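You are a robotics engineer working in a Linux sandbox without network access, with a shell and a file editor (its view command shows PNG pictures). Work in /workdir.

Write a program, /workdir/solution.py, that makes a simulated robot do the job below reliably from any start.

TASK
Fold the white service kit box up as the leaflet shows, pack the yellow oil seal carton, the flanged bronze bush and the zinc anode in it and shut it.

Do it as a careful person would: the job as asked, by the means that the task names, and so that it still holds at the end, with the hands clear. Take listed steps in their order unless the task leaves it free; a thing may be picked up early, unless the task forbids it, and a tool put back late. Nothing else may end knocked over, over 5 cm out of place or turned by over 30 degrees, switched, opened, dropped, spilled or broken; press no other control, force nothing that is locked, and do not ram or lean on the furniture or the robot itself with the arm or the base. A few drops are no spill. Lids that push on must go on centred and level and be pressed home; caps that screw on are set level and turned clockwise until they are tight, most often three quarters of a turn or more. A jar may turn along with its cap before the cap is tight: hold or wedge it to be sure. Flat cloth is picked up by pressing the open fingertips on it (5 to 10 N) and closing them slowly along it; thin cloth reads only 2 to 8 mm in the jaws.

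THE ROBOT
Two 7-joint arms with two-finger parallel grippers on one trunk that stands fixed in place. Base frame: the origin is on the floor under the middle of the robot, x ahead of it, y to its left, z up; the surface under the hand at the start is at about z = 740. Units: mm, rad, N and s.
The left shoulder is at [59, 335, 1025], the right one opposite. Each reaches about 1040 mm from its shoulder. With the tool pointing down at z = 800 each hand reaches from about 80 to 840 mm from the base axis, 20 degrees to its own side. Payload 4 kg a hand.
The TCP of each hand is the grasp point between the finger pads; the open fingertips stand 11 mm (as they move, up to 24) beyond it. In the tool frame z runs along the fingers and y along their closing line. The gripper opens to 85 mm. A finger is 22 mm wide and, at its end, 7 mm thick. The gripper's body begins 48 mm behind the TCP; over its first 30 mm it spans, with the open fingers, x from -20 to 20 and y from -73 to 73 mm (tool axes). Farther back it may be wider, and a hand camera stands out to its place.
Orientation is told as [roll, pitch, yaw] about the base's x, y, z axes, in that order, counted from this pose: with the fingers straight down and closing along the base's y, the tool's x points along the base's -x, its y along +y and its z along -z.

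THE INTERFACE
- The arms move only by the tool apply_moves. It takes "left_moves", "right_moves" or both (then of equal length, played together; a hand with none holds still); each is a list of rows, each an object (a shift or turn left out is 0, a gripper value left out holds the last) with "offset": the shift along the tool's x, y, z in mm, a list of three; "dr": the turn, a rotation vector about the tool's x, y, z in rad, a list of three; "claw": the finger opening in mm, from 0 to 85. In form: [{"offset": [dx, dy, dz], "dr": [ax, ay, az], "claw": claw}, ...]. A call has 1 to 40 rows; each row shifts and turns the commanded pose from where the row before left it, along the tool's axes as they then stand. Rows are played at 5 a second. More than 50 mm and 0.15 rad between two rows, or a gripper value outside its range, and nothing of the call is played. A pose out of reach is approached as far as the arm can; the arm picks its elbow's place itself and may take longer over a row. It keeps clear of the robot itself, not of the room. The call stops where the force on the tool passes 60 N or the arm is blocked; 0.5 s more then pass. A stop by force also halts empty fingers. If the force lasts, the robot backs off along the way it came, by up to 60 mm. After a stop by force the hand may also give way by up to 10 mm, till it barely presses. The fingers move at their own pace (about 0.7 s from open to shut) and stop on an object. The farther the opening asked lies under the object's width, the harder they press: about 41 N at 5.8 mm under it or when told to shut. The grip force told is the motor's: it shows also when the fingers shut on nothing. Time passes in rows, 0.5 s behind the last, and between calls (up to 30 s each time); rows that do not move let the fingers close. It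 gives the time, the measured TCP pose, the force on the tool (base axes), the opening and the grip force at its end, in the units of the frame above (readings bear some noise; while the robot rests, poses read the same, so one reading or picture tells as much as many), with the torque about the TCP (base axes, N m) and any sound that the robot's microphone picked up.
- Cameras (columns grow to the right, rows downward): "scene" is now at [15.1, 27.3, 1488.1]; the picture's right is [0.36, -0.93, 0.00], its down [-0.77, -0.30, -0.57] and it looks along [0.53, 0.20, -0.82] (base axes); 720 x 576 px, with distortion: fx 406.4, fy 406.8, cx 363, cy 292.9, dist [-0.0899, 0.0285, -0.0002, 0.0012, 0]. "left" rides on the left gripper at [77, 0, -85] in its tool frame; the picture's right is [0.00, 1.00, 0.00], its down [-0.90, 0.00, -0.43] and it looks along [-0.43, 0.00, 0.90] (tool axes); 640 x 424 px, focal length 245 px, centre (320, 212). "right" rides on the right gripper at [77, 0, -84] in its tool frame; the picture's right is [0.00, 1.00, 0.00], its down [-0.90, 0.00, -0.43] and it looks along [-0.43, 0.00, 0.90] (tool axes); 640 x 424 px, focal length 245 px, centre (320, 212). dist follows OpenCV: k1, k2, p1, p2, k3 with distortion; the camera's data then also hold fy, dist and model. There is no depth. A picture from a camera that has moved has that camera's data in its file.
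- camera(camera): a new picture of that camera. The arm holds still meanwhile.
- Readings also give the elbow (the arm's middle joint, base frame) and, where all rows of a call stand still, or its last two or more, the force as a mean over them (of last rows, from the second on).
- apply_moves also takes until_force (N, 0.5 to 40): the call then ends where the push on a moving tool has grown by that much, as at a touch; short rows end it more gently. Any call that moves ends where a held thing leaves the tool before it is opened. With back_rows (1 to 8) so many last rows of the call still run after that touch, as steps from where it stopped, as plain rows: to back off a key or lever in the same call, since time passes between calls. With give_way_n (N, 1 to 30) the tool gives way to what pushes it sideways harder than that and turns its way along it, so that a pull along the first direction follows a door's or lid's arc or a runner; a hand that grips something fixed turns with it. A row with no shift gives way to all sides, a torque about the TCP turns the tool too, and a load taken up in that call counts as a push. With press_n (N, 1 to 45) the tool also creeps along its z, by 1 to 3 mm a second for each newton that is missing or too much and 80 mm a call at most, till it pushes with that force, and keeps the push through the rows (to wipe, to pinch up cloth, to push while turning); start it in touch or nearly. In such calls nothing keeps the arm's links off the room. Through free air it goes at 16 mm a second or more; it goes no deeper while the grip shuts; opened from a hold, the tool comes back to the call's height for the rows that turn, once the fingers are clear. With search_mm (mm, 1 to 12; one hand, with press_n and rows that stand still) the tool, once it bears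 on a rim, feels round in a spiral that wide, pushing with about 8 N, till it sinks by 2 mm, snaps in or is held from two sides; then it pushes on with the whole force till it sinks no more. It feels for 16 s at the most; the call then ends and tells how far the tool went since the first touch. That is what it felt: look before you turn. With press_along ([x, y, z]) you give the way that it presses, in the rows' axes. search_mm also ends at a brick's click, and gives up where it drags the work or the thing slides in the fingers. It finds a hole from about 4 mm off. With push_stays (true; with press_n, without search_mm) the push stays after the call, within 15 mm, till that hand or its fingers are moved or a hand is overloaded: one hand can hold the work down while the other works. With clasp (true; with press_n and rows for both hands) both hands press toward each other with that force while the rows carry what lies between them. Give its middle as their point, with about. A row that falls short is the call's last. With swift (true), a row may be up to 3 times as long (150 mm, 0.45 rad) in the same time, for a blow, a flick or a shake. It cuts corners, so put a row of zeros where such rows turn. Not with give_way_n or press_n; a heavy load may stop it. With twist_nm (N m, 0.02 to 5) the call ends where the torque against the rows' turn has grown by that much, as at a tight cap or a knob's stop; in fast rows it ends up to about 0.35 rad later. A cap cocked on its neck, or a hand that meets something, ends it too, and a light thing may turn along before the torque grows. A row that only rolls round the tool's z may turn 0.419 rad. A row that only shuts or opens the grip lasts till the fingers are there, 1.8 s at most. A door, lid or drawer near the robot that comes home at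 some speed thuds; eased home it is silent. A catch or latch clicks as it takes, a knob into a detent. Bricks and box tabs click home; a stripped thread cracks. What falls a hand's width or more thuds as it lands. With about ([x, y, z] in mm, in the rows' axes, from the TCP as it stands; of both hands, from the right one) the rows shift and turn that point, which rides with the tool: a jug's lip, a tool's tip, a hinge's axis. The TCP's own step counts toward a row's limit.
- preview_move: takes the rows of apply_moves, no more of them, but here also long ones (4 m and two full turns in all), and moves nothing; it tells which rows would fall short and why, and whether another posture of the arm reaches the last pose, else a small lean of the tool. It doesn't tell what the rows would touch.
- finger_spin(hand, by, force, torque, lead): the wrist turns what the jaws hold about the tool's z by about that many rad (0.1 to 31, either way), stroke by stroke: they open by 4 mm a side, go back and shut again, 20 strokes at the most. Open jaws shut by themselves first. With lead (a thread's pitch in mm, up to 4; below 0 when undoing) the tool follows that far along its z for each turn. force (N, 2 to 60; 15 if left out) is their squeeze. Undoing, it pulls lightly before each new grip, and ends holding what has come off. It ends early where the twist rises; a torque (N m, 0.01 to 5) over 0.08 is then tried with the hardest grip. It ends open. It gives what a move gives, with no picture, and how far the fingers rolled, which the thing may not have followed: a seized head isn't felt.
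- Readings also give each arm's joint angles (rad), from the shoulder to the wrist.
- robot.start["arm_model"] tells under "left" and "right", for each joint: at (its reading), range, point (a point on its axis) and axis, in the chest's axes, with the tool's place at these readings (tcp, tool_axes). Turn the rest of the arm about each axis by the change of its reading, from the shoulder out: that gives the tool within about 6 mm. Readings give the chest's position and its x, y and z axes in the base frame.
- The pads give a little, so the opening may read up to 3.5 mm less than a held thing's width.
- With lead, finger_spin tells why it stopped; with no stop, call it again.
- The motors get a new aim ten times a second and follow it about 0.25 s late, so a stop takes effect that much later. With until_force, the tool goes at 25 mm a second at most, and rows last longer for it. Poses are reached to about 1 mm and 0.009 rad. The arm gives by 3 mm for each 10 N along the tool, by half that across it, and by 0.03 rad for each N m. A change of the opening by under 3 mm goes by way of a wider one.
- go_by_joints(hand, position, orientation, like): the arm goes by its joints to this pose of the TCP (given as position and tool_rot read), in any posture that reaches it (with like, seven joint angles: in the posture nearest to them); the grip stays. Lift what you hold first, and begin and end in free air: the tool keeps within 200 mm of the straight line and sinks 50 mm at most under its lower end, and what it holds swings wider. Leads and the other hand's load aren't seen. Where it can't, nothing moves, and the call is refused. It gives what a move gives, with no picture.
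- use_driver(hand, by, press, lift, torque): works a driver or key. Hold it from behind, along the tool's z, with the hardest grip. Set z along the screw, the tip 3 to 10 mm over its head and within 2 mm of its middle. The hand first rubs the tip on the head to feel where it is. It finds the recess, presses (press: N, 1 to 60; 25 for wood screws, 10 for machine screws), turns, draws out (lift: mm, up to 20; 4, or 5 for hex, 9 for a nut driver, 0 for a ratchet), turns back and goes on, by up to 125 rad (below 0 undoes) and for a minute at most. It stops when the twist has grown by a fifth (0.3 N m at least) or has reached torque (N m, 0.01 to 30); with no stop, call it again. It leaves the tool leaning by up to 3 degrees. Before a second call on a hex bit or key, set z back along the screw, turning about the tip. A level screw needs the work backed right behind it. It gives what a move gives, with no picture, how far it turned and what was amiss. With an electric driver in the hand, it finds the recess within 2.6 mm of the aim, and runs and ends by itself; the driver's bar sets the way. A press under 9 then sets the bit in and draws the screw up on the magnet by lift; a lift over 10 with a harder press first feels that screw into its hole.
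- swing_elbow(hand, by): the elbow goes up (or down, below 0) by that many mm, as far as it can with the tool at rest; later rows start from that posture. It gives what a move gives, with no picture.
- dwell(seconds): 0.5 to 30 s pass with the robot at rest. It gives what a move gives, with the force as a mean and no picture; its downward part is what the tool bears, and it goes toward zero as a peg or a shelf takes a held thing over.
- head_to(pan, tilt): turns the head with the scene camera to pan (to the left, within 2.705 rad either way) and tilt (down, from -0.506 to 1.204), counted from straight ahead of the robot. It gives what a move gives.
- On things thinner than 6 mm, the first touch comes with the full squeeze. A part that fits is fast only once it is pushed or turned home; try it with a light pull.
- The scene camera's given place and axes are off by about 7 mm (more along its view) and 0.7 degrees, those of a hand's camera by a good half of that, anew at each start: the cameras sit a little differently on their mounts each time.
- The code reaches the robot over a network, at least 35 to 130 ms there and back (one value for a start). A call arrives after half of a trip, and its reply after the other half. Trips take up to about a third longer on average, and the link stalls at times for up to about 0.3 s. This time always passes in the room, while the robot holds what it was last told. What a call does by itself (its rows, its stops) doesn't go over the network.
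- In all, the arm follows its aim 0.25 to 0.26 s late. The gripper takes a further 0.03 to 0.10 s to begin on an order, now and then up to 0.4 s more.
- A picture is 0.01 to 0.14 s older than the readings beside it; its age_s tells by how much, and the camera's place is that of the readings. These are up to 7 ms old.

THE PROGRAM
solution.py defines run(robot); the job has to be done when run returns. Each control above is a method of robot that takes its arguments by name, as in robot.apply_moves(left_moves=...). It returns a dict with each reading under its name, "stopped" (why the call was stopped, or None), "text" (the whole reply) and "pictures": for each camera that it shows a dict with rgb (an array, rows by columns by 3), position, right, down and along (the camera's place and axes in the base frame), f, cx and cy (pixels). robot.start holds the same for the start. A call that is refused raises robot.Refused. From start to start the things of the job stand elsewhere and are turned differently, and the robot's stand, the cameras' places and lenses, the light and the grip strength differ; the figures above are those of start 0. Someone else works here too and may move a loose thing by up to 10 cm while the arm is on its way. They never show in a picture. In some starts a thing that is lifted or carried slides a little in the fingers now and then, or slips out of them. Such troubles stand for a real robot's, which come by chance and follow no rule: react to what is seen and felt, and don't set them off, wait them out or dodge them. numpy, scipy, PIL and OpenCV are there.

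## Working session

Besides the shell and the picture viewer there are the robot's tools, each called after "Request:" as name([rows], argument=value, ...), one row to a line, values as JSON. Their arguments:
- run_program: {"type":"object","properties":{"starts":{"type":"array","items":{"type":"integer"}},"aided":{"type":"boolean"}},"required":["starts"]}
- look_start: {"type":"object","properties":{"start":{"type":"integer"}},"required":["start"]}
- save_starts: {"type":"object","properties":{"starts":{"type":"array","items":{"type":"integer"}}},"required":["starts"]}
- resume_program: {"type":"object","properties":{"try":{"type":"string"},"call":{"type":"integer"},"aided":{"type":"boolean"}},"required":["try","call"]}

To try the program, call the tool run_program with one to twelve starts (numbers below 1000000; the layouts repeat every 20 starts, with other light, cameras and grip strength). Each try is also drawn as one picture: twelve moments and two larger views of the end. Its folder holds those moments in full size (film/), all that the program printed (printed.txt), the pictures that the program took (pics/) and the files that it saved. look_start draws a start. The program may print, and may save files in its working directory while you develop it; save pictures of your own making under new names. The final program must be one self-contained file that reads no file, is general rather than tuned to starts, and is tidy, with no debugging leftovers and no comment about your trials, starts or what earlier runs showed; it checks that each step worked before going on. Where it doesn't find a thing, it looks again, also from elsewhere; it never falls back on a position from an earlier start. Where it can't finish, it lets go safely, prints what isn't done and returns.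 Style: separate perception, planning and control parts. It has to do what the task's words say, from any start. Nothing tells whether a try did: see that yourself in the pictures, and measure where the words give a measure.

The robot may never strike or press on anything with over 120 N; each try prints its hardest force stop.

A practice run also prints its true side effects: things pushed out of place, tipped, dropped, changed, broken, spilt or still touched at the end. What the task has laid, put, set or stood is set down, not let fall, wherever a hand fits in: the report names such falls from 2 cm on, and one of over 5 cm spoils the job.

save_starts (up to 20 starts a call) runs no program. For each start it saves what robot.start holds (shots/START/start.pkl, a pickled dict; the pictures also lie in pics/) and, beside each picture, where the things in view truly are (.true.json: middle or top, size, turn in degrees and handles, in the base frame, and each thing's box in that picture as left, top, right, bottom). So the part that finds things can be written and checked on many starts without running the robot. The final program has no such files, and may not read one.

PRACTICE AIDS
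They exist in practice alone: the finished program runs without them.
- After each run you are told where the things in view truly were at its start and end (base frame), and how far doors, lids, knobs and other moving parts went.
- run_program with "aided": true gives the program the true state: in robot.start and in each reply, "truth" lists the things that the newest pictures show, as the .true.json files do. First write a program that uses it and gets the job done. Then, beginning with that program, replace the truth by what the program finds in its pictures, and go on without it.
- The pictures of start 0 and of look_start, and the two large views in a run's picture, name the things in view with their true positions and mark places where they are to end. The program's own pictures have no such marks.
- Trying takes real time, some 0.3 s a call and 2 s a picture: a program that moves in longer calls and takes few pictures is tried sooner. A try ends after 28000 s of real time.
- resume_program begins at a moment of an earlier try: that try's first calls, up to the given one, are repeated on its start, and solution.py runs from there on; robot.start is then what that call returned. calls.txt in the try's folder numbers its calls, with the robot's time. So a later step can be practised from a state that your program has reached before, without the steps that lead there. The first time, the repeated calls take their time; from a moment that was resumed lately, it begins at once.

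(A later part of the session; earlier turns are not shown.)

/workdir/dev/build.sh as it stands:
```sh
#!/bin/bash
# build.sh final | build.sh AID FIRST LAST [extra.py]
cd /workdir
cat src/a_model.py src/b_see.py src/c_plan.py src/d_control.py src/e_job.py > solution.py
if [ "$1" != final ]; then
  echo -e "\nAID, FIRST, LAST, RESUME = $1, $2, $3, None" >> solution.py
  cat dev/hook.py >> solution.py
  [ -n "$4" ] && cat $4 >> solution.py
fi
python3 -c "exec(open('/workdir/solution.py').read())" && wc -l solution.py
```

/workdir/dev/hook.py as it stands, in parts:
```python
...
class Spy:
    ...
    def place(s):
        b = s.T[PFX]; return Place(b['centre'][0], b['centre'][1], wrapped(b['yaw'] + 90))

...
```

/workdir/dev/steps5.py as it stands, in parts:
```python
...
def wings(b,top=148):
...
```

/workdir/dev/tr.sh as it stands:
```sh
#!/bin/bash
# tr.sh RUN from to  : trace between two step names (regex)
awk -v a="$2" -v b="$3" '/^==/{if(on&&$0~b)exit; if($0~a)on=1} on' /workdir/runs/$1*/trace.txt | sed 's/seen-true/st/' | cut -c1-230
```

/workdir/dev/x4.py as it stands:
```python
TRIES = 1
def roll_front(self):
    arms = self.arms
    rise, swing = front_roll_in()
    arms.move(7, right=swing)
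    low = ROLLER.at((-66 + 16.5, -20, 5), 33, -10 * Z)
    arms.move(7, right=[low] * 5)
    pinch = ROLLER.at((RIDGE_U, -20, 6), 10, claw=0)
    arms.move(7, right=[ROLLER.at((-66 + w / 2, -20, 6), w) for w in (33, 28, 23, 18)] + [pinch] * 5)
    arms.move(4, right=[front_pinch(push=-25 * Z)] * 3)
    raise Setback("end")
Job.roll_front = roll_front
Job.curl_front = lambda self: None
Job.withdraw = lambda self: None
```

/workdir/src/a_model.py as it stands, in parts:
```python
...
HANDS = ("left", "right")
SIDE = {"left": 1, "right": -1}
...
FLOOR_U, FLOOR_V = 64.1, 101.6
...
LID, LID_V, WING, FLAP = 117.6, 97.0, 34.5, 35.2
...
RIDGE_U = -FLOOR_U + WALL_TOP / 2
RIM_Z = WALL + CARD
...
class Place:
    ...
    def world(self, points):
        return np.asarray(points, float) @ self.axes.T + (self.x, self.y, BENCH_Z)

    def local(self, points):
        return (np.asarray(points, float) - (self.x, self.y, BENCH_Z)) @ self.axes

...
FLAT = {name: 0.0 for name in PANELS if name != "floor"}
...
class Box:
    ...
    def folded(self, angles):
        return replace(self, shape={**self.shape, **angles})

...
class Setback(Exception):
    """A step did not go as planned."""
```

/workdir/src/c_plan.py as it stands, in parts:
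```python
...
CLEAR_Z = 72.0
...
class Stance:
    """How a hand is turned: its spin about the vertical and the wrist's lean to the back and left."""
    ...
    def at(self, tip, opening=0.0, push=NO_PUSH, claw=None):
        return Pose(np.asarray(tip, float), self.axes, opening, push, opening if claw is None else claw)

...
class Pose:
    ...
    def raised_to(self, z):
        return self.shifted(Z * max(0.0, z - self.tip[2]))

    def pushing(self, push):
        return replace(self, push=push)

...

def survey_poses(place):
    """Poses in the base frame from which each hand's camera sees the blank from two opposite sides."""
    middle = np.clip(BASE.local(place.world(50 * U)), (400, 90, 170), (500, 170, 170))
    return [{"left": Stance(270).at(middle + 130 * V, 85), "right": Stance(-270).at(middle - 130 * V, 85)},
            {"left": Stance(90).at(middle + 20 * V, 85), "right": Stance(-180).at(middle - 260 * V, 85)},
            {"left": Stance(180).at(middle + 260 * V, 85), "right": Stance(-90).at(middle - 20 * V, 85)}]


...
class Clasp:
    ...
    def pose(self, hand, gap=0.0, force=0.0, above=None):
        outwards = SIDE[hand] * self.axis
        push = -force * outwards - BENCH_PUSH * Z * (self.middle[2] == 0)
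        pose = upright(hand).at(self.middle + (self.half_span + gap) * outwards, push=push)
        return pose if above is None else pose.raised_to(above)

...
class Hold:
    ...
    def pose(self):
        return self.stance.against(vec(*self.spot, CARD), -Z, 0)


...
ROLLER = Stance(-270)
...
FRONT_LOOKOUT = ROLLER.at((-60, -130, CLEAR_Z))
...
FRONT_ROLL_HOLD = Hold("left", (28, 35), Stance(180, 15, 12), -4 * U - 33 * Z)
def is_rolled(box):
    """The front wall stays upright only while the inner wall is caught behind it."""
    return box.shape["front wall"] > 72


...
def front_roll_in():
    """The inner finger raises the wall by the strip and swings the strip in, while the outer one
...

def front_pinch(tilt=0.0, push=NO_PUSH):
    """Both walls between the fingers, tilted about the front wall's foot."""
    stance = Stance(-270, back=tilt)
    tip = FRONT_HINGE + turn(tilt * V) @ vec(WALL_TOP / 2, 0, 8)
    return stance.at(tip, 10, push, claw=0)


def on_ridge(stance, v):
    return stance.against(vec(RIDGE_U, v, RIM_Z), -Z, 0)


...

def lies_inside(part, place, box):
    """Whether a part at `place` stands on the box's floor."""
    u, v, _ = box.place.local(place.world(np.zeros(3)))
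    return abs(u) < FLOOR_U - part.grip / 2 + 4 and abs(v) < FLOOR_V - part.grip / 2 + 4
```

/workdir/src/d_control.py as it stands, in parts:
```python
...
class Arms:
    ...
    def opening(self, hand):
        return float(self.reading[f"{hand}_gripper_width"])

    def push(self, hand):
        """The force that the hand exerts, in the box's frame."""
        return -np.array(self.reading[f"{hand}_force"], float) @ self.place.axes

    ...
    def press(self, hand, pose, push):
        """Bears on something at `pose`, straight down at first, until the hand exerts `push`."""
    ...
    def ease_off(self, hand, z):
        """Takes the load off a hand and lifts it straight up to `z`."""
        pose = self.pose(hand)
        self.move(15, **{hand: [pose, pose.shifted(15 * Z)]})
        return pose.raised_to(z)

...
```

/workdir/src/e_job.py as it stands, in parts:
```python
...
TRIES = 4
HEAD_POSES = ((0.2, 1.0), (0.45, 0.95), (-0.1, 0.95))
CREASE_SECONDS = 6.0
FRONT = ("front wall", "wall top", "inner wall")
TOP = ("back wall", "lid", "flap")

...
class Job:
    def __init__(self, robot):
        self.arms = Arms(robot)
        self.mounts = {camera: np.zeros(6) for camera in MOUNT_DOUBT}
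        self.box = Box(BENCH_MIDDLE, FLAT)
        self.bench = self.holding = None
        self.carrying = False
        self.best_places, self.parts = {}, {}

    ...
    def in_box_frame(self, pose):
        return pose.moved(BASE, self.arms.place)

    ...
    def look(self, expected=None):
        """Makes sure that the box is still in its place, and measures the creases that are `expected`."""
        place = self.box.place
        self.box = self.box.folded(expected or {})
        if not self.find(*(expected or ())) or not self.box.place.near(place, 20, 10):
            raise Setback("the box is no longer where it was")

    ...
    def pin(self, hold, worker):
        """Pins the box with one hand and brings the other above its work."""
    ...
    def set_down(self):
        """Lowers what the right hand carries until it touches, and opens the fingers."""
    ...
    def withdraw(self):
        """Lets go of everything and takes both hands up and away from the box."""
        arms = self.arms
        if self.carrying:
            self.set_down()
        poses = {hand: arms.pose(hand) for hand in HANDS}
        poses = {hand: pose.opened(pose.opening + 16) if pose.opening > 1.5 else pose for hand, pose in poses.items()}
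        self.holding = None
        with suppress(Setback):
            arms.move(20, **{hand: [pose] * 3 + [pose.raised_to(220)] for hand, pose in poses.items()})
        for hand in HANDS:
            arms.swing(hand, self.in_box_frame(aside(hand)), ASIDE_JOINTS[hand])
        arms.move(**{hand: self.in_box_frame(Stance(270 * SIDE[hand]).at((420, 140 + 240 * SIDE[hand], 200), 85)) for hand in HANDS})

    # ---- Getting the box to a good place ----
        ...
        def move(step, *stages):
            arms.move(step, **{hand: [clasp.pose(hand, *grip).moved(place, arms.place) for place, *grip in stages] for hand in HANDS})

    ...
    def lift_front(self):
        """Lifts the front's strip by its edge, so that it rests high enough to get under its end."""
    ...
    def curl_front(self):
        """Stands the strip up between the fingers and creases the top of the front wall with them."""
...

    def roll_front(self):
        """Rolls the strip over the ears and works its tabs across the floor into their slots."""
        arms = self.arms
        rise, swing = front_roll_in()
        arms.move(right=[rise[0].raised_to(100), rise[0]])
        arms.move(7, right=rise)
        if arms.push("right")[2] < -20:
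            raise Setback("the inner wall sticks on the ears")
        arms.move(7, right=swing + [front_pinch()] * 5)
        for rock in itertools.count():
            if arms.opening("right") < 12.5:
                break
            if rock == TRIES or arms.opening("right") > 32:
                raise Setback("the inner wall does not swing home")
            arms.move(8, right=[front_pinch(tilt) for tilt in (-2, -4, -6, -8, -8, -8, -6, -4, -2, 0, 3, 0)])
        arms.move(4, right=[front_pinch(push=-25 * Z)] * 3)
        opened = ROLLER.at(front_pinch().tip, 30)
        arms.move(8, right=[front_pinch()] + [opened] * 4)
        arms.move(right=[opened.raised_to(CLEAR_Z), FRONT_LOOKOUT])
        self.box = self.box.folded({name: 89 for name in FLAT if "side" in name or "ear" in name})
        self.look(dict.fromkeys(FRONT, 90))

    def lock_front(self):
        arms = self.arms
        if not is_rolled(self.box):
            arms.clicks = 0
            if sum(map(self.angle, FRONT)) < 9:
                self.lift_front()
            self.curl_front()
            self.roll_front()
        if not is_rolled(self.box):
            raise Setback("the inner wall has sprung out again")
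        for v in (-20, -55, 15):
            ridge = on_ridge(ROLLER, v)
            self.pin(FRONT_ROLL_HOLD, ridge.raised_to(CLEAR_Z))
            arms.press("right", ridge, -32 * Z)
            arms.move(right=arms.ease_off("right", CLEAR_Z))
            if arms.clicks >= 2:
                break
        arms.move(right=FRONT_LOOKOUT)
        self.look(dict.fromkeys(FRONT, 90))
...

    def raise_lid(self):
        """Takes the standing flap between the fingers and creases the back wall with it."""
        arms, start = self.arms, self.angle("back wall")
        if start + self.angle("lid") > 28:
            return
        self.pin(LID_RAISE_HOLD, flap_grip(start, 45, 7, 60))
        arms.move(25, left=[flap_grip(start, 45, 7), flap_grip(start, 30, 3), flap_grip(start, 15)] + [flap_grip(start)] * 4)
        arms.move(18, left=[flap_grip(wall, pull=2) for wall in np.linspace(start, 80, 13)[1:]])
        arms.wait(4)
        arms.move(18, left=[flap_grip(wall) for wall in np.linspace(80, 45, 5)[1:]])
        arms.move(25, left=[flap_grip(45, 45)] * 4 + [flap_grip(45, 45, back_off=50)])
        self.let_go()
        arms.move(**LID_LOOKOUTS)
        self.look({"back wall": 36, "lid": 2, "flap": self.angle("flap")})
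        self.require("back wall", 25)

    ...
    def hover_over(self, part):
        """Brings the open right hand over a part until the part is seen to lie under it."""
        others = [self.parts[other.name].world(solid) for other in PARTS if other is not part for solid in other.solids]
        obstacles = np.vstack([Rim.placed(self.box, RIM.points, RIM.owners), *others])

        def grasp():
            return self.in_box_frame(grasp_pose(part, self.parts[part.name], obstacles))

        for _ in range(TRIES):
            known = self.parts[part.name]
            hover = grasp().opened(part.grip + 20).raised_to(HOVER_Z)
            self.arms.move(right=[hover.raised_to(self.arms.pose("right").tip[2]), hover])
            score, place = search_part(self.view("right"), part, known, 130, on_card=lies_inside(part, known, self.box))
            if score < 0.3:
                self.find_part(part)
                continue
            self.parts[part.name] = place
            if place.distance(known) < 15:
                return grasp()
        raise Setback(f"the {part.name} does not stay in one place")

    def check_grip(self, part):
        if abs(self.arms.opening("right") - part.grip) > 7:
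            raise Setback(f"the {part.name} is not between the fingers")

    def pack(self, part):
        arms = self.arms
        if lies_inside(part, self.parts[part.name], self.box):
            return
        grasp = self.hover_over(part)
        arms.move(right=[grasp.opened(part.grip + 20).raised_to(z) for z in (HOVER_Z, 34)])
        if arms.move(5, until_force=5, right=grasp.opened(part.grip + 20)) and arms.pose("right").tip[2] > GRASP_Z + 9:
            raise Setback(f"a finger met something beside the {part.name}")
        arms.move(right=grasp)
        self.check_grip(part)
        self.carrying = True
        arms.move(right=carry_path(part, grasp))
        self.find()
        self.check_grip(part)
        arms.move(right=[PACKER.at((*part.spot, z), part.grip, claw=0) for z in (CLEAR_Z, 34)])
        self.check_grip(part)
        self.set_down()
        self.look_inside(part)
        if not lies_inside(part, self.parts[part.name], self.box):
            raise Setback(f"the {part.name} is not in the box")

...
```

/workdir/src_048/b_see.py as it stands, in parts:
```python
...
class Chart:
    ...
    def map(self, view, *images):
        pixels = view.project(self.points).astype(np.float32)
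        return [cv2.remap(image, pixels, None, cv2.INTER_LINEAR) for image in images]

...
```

View /workdir/pics/o.png

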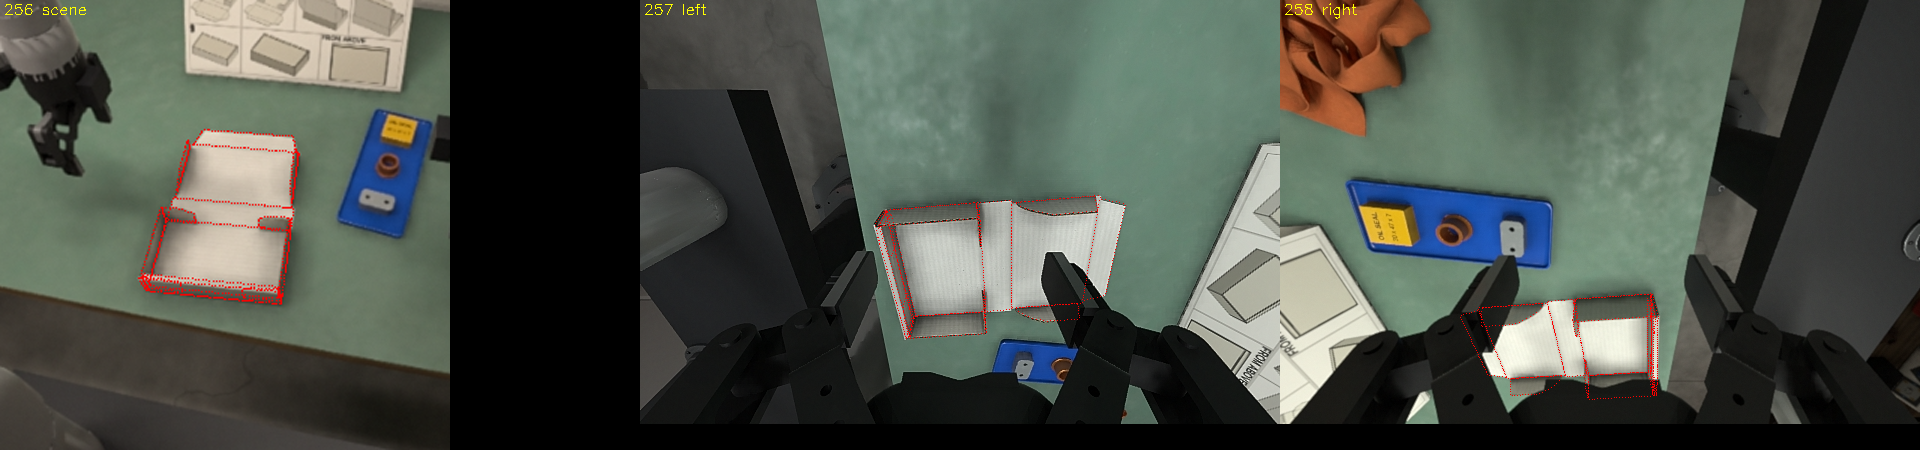

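```bash
cd /workdir; cat runs/050_start19/trace.txt | cut -c1-200; python3 dev/mkres.py 049_start13 166 FRONT_ROLL_HOLD; cat dev/res.py dev/x4.py > /tmp/x.py; dev/build.sh True 5 6 /tmp/x.py
```

```text
== roll the front wall over and lock it
1 289s roll_front:1954 |r [-51 -20 18] e[4 0 8] P[-1 3 -13] w35 WT=98 IW=56 FW=90 LBE=88 RFE=90 LS=90 RS=90 LFE=90 RBE=88 box(407,199,4)
2 292s roll_front:1956 |r [-49 -20 1] e[2 2 3] P[-1 -1 -5] w35 WT=96 FW=88
3 294s roll_front:1958 |r [-62 -20 5] e[-1 1 -1] P[-3 1 4] w9 WT=72 IW=109
4 296s roll_front:1959 |r [-62 -20 4] e[3 6 13] P[-4 -2 -15] w9 
!! Try 1 to roll the front wall over and lock it: end.
!! Not done: roll the front wall over and lock it.
166 apply_moves ['lock_front:1638', 'roll_front:1614']
1963 solution.py
```

Request:
resume_program(try="049_start13", call=166, aided=true)

```text
start 13: the program ran to its end; ended at 312 s after 4 calls; force stops 0; side effects: kit box is still touched; kit box front is still touched; kit box inner is still touched; picture: runs/051_start13/film.png
truly, at the start (base frame, mm): white service kit box middle [506.0, 126.0, 741.0], turned -5.0 degrees; yellow oil seal carton middle [386.0, -221.0, 753.0], turned -160.0 degrees; white service kit box inside top [506.0, 128.0, 743.0], turned -5.0 degrees; flanged bronze bush middle [358.0, -144.0, 755.0], turned -160.0 degrees; zinc anode middle [331.0, -69.0, 753.0], turned -160.0 degrees; white service kit box left side middle [383.0, 136.0, 741.0], turned to 0.0 degrees (shut 90.0, open 0.0); white service kit box left back ear middle [391.0, 221.0, 741.0], turned to 0.0 degrees (shut 90.0, open 0.0); white service kit box back wall middle [513.0, 211.0, 741.0], turned to -0.0 degrees (shut 90.0, open 0.0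); white service kit box left front ear middle [376.0, 49.0, 741.0], turned to -0.0 degrees (shut 90.0, open 0.0); orange towel middle [580.0, -341.0, 761.0]; white service kit box left lid wing middle [408.0, 304.0, 741.0], turned to 0.0 degrees (shut 90.0, open 0.0); white service kit box front wall middle [498.0, 40.0, 741.0], turned to -0.0 degrees (shut 90.0, open 0.0); white service kit box lid middle [520.0, 291.0, 741.0], turned to -0.0 degrees (shut 90.0, open 0.0); white service kit box wall top middle [496.0, 16.0, 741.0], turned to -0.0 degrees (shut 90.0, open 0.0); white service kit box inner wall middle [494.0, -9.0, 741.0], turned to 0.0 degrees (shut 90.0, open 0.0); white service kit box right side middle [629.0, 115.0, 741.0], turned to 0.0 degrees (shut 90.0, open 0.0)
truly, at the end (base frame, mm): white service kit box middle [396.0, 194.0, 741.0], turned -91.0 degrees; yellow oil seal carton middle [386.0, -221.0, 753.0], turned -160.0 degrees; white service kit box inside top [398.0, 194.0, 743.0], turned -91.0 degrees; flanged bronze bush middle [358.0, -144.0, 755.0], turned -160.0 degrees; zinc anode middle [331.0, -69.0, 753.0], turned -160.0 degrees; white service kit box inner wall middle [338.0, 195.0, 765.0], turned to 102.9 degrees (shut 90.0, open 0.0); white service kit box front wall middle [332.0, 195.0, 763.0], turned to 89.7 degrees (shut 90.0, open 0.0); white service kit box wall top middle [335.0, 195.0, 785.0], turned to 77.5 degrees (shut 90.0, open 0.0); white service kit box left back ear middle [459.0, 269.0, 763.0], turned to 89.7 degrees (shut 90.0, open 0.0); white service kit box right front ear middle [333.0, 121.0, 763.0], turned to 89.6 degrees (shut 90.0, open 0.0); white service kit box left side middle [398.0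, 295.0, 763.0], turned to 90.0 degrees (shut 90.0, open 0.0); white service kit box back wall middle [482.0, 192.0, 742.0], turned to 0.6 degrees (shut 90.0, open 0.0); white service kit box left front ear middle [337.0, 270.0, 763.0], turned to 89.6 degrees (shut 90.0, open 0.0); white service kit box right side middle [394.0, 92.0, 763.0], turned to 89.8 degrees (shut 90.0, open 0.0); white service kit box right back ear middle [455.0, 115.0, 763.0], turned to 88.5 degrees (shut 90.0, open 0.0); white service kit box lid middle [562.0, 190.0, 742.0], turned to -0.1 degrees (shut 90.0, open 0.0)
truly, parts that move: white service kit box left side turns from 90 (shut) to 0 (open) degrees: 0 at the start, 0 to 153.8 on the way, 90 at the end; white service kit box left back ear turns from 90 (shut) to 0 (open) degrees: 0 at the start, -55.9 to 159.6 on the way, 89.7 at the end; white service kit box back wall turns from 90 (shut) to 0 (open) degrees: -0 at the start, -0 to 0.6 on the way, 0.6 at the end; white service kit box left front ear turns from 90 (shut) to 0 (open) degrees: -0 at the start, -56 to 159.1 on the way, 89.6 at the end; white service kit box left lid wing turns from 90 (shut) to 0 (open) degrees: 0 at the start, 0 to 0 on the way, 0 at the end; white service kit box front wall turns from 90 (shut) to 0 (open) degrees: -0 at the start, -0 to 90.6 on the way, 89.7 at the end; white service kit box lid turns from 90 (shut) to 0 (open) degrees: -0 at the start, -0.1 to -0 on the way, -0.1 at the end; white service kit box wall top turns from 90 (shut) to 0 (open) degrees: -0 at the start, -0 to 98.6 on the way, 77.5 at the end
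Try 1 to roll the front wall over and lock it: end.
Not done: roll the front wall over and lock it.
4 calls BW=1 lid=-0 flap=-0
```

```bash
cd /workdir; cat runs/051_start13/trace.txt | cut -c1-200
```

```text
== roll the front wall over and lock it
1 306s roll_front:1954 |r [-53 -19 13] e[2 1 4] P[0 1 -6] w25 WT=98 IW=54 FW=90 LBE=90 RFE=90 LS=90 RS=90 LFE=90 RBE=88 box(397,193,-1)
2 307s roll_front:1956 |r [-49 -21 2] e[2 1 4] P[1 1 -7] w34 IW=49 FW=88
3 310s roll_front:1958 |r [-62 -20 5] e[-1 0 -1] P[0 0 4] w9 WT=72 IW=109
4 312s roll_front:1959 |r [-62 -20 4] e[2 5 12] P[0 -2 -16] w9 WT=77 IW=103
!! Try 1 to roll the front wall over and lock it: end.
!! Not done: roll the front wall over and lock it.
```

```bash
cd /workdir; for r in runs/04[1-9]*; do echo $r $(grep -h "click" $r/trace.txt | sed 's/^\([0-9]*\) [0-9]*s \([a-z_]*\).*heard: \([a-z, ]*\).*/\1 \2 \3;/' | tr -d '\n'); done; dev/tr.sh 049_start13 "roll the front" "wing" | tail -22 | cut -c1-170; sed -n '/def on_ridge/,/^$/p' src/c_plan.py
```

```text
runs/041_start2
runs/041_start4 144 roll_front click, click ;
runs/041_start8 125 roll_front click, click ;
runs/042_start15
runs/042_start16
runs/042_start2
runs/042_start4
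runs/043_start4
runs/044_start4
runs/045_start4
runs/046_start4
runs/047_start15 178 roll_front click, click ;
runs/047_start16 219 roll_front click, click ;
runs/047_start2 157 lock_front click, click ;
runs/047_start4
runs/048_start10 150 roll_front click, click ;
runs/048_start13 197 roll_front click, click ;
runs/048_start17 150 roll_front click, click ;
runs/048_start4 157 lock_front click, click ;
runs/049_start10 157 roll_front click, click ;
runs/049_start13 208 lock_front click, click ;
runs/049_start17 156 roll_front click, click ;
runs/049_start19 184 roll_front click, click ;
201 392s roll_front:1624 |r [-61 -18 6] e[2 7 14] P[-1 -1 -20] w11 IW=108
202 394s roll_front:1626 |r [-61 -19 9] e[0 1 0] P[0 0 1] w30 WT=78 IW=101
203 396s roll_front:1627 |r [-60 -129 72] e[0 1 0] P[-1 -1 0] w0 
   st 213 [-0.9 -0.1  0.3]  FW=82/90 WT=108/78 IW=54/101 BADANGLE
207 405s pin:1427 |r [-62 -20 72] e[-2 0 0] P[1 0 0] w0 
208 407s lock_front:1644 |r [-59 -20 45] e[4 5 20] P[0 3 -30] w0 heard: click, click WT=90 IW=89
209 408s lock_front:1644 |r [-59 -20 45] e[4 8 22] P[0 -1 -33] w0 
210 409s lock_front:1645 |r [-58 -20 60] e[1 0 0] P[1 0 0] w0 
211 410s lock_front:1645 |r [-59 -20 73] e[0 0 1] P[1 0 1] w0 
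212 411s lock_front:1648 |r [-61 -130 72] e[-1 0 0] P[0 0 0] w0 
   st 202 [-0.1  0.8  0.4]  FW=86/89 WT=100/90 IW=54/89 BADANGLE
216 420s let_go:1444 |l [29 35 17] e[0 0 -3] P[0 1 -1] w0 
217 421s let_go:1444 |l [29 35 71] e[0 1 -1] P[0 1 0] w0 
218 425s slide:1494 |l [177 144 73] e[0 0 1] P[0 -1 0] w0 |r [177 -145 74] e[0 -1 2] P[0 1 1] w0 
   st 502 [0.2 1.8 0.2]   
222 427s slide:1497 |l [178 144 16] e[1 0 0] P[0 0 1] w0 |r [177 -144 15] e[0 1 -1] P[0 2 -1] w0 
223 429s slide:1498 |l [176 144 0] e[0 -1 2] P[2 -1 -5] w0 |r [176 -145 0] e[0 0 3] P[-1 0 -3] w0 
224 430s slide:1503 |l [176 137 0] e[0 4 2] P[0 -8 -4] w0 |r [177 -138 0] e[2 -5 2] P[0 7 -4] w0 
225 432s slide:1504 |l [154 79 0] e[0 7 2] P[-1 -11 -4] w0 |r [167 -195 0] e[1 -2 2] P[-1 5 -4] w0 box(375,132,0)
226 433s slide:1505 |l [154 79 0] e[0 -3 2] P[-1 2 -4] w0 |r [166 -198 0] e[-1 4 3] P[1 -1 -4] w0 
227 435s slide:1506 |l [153 82 72] e[-1 1 0] P[0 0 0] w0 |r [167 -202 70] e[0 -1 -2] P[0 0 0] w0 
   st 519 [-0.4  0.5 -0.1]   
def on_ridge(stance, v):
    return stance.against(vec(RIDGE_U, v, RIM_Z), -Z, 0)
```

```bash
cd /workdir; python3 - <<'E'
def rep(a,b):
    global s
    assert s.count(a)==1,(s.count(a),a); s=s.replace(a,b)
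p='/workdir/src/c_plan.py'; s=open(p).read()
rep('return box.shape["front wall"] > 72','return box.shape["front wall"] > 68')
a=s.index("def front_pinch("); b=s.index("def on_ridge(")
s=s[:a]+'''FRONT_PINCH = ROLLER.at((RIDGE_U, -20, 9), 10, claw=0)


def front_squeeze():
    """The inner fingertip slides down to the floor, where it has the best leverage, and shuts on the inner wall."""
    closing = [ROLLER.at((-66 + opening / 2, -20, 6), opening) for opening in (33, 28, 23, 18)]
    return [closing[0].pushing(-10 * Z)] * 5 + closing + [FRONT_PINCH] * 5


'''+s[b:]
rep('''def lies_inside(part, place, box):
    """Whether a part at `place` stands on the box's floor."""
    u, v, _ = box.place.local(place.world(np.zeros(3)))
    return abs(u) < FLOOR_U - part.grip / 2 + 4 and abs(v) < FLOOR_V - part.grip / 2 + 4
''','''def lies_inside(place, box):
    u, v, _ = box.place.local(place.world(np.zeros(3)))
    return abs(u) < FLOOR_U and abs(v) < FLOOR_V


def is_stowed(part, place, box):
    """Whether a part at `place` lies on its own spot and leaves room for the lid's wings."""
    middle, corners = (box.place.local(place.world(points)) for points in (np.zeros(3), np.vstack(part.solids)))
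    return np.linalg.norm(middle[:2] - part.spot) < 11 and np.abs(corners[:, 1]).max() < LID_V - 6
''')
rep('''def survey_poses(place):''','''def overlooking(hand):
    """In the base frame, where the hands' cameras see the box from two different slopes."""
    return Stance(270 * SIDE[hand]).at((470 + 100 * SIDE[hand], 140 + 230 * SIDE[hand], 200), 85)


def survey_poses(place):''')
open(p,'w').write(s)

p='/workdir/src/e_job.py'; s=open(p).read()
rep('''        arms.move(**{hand: self.in_box_frame(Stance(270 * SIDE[hand]).at((420, 140 + 240 * SIDE[hand], 200), 85)) for hand in HANDS})
''','''        arms.move(**{hand: self.in_box_frame(overlooking(hand)) for hand in HANDS})
''')
rep('''        if self.carrying:
            self.set_down()
''','''        if self.carrying and arms.opening("right") > EMPTY_GRIP:
            self.set_down()
''')
rep('''        self.holding = None
        with suppress(Setback):''','''        self.holding, self.carrying = None, False
        with suppress(Setback):''')
rep('''CREASE_SECONDS = 6.0
''','''CREASE_SECONDS = 6.0
EMPTY_GRIP = 8.0
''')
rep('''        if abs(self.arms.opening("right") - part.grip) > 7:''','''        if not EMPTY_GRIP < self.arms.opening("right") < part.grip + 12:''')
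rep("on_card=lies_inside(part, known, self.box))","on_card=lies_inside(known, self.box))")
rep('''        if lies_inside(part, self.parts[part.name], self.box):
            return''','''        if is_stowed(part, self.parts[part.name], self.box):
            return''')
rep('''        if not lies_inside(part, self.parts[part.name], self.box):
            raise Setback(f"the {part.name} is not in the box")''','''        if not is_stowed(part, self.parts[part.name], self.box):
            raise Setback(f"the {part.name} is not in its place in the box")''')
a=s.index("    def roll_front(self):"); b=s.index("    def raise_lid(self):")
s=s[:a]+'''    def roll_front(self):
        """Rolls the strip over the ears and down into the box."""
        arms = self.arms
        rise, swing = front_roll_in()
        arms.move(right=[rise[0].raised_to(100), rise[0]])
        arms.move(7, right=rise)
        if arms.push("right")[2] < -20:
            raise Setback("the inner wall sticks on the ears")
        arms.move(7, right=swing)

    def squeeze_front(self):
        """Works the inner wall's tabs across the floor to their slots."""
        arms = self.arms
        for _ in range(TRIES):
            arms.move(7, right=front_squeeze())
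            if arms.opening("right") < 12.5:
                break
        else:
            raise Setback("the inner wall does not swing home")
        arms.move(4, right=[FRONT_PINCH.pushing(-25 * Z)] * 3)
        opened = ROLLER.at(FRONT_PINCH.tip, 30)
        arms.move(8, right=[FRONT_PINCH] + [opened] * 4)
        arms.move(right=[opened.raised_to(CLEAR_Z), FRONT_LOOKOUT])
        self.box = self.box.folded({name: 89 for name in FLAT if "side" in name or "ear" in name})
        self.look(dict.fromkeys(FRONT, 90))
        if not is_rolled(self.box):
            raise Setback("the inner wall has sprung out again")

    def press_tabs_home(self):
        """Presses on the wall's top until both tabs have clicked or it has sunk to the rim."""
        arms = self.arms
        for v in (-20, -55, 15):
            ridge = on_ridge(ROLLER, v)
            self.pin(FRONT_ROLL_HOLD, ridge.raised_to(CLEAR_Z))
            arms.press("right", ridge, -32 * Z)
            sunk = arms.pose("right").tip[2] < RIM_Z
            arms.move(right=arms.ease_off("right", CLEAR_Z))
            if arms.clicks >= 2 or sunk:
                return
        raise Setback("the tabs do not go into their slots")

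    def lock_front(self):
        arms = self.arms
        if is_rolled(self.box):
            self.pin(FRONT_ROLL_HOLD, front_squeeze()[0].raised_to(CLEAR_Z))
        else:
            arms.clicks = 0
            if sum(map(self.angle, FRONT)) < 9:
                self.lift_front()
            self.curl_front()
            self.roll_front()
        self.squeeze_front()
        self.press_tabs_home()
        arms.move(right=FRONT_LOOKOUT)
        self.look(dict.fromkeys(FRONT, 90))
        if not is_rolled(self.box):
            raise Setback("the front wall is not locked")
        self.box = self.box.folded(dict.fromkeys(FRONT, 90))

'''+s[b:]
open(p,'w').write(s)
E
dev/build.sh False 0 15
cat > dev/sum.sh <<'E'
#!/bin/bash
# sum.sh RUNPREFIX : setbacks, misreadings, touches
for r in /workdir/runs/$1*; do echo "# $(basename $r)"; grep -h "^!!\|BADPLACE\|BADANGLE\|leant\|blocked\|passed its limit\|thud\|Error\|left the tool" $r/trace.txt | grep -v "IW=[0-9]*/\(8[0-9]\|9[0-9]\|10[0-9]\) " | sed 's/; the commanded pose is now the measured one//' | cut -c1-190; done
E
chmod +x dev/sum.sh
```

```text
1964 solution.py
```

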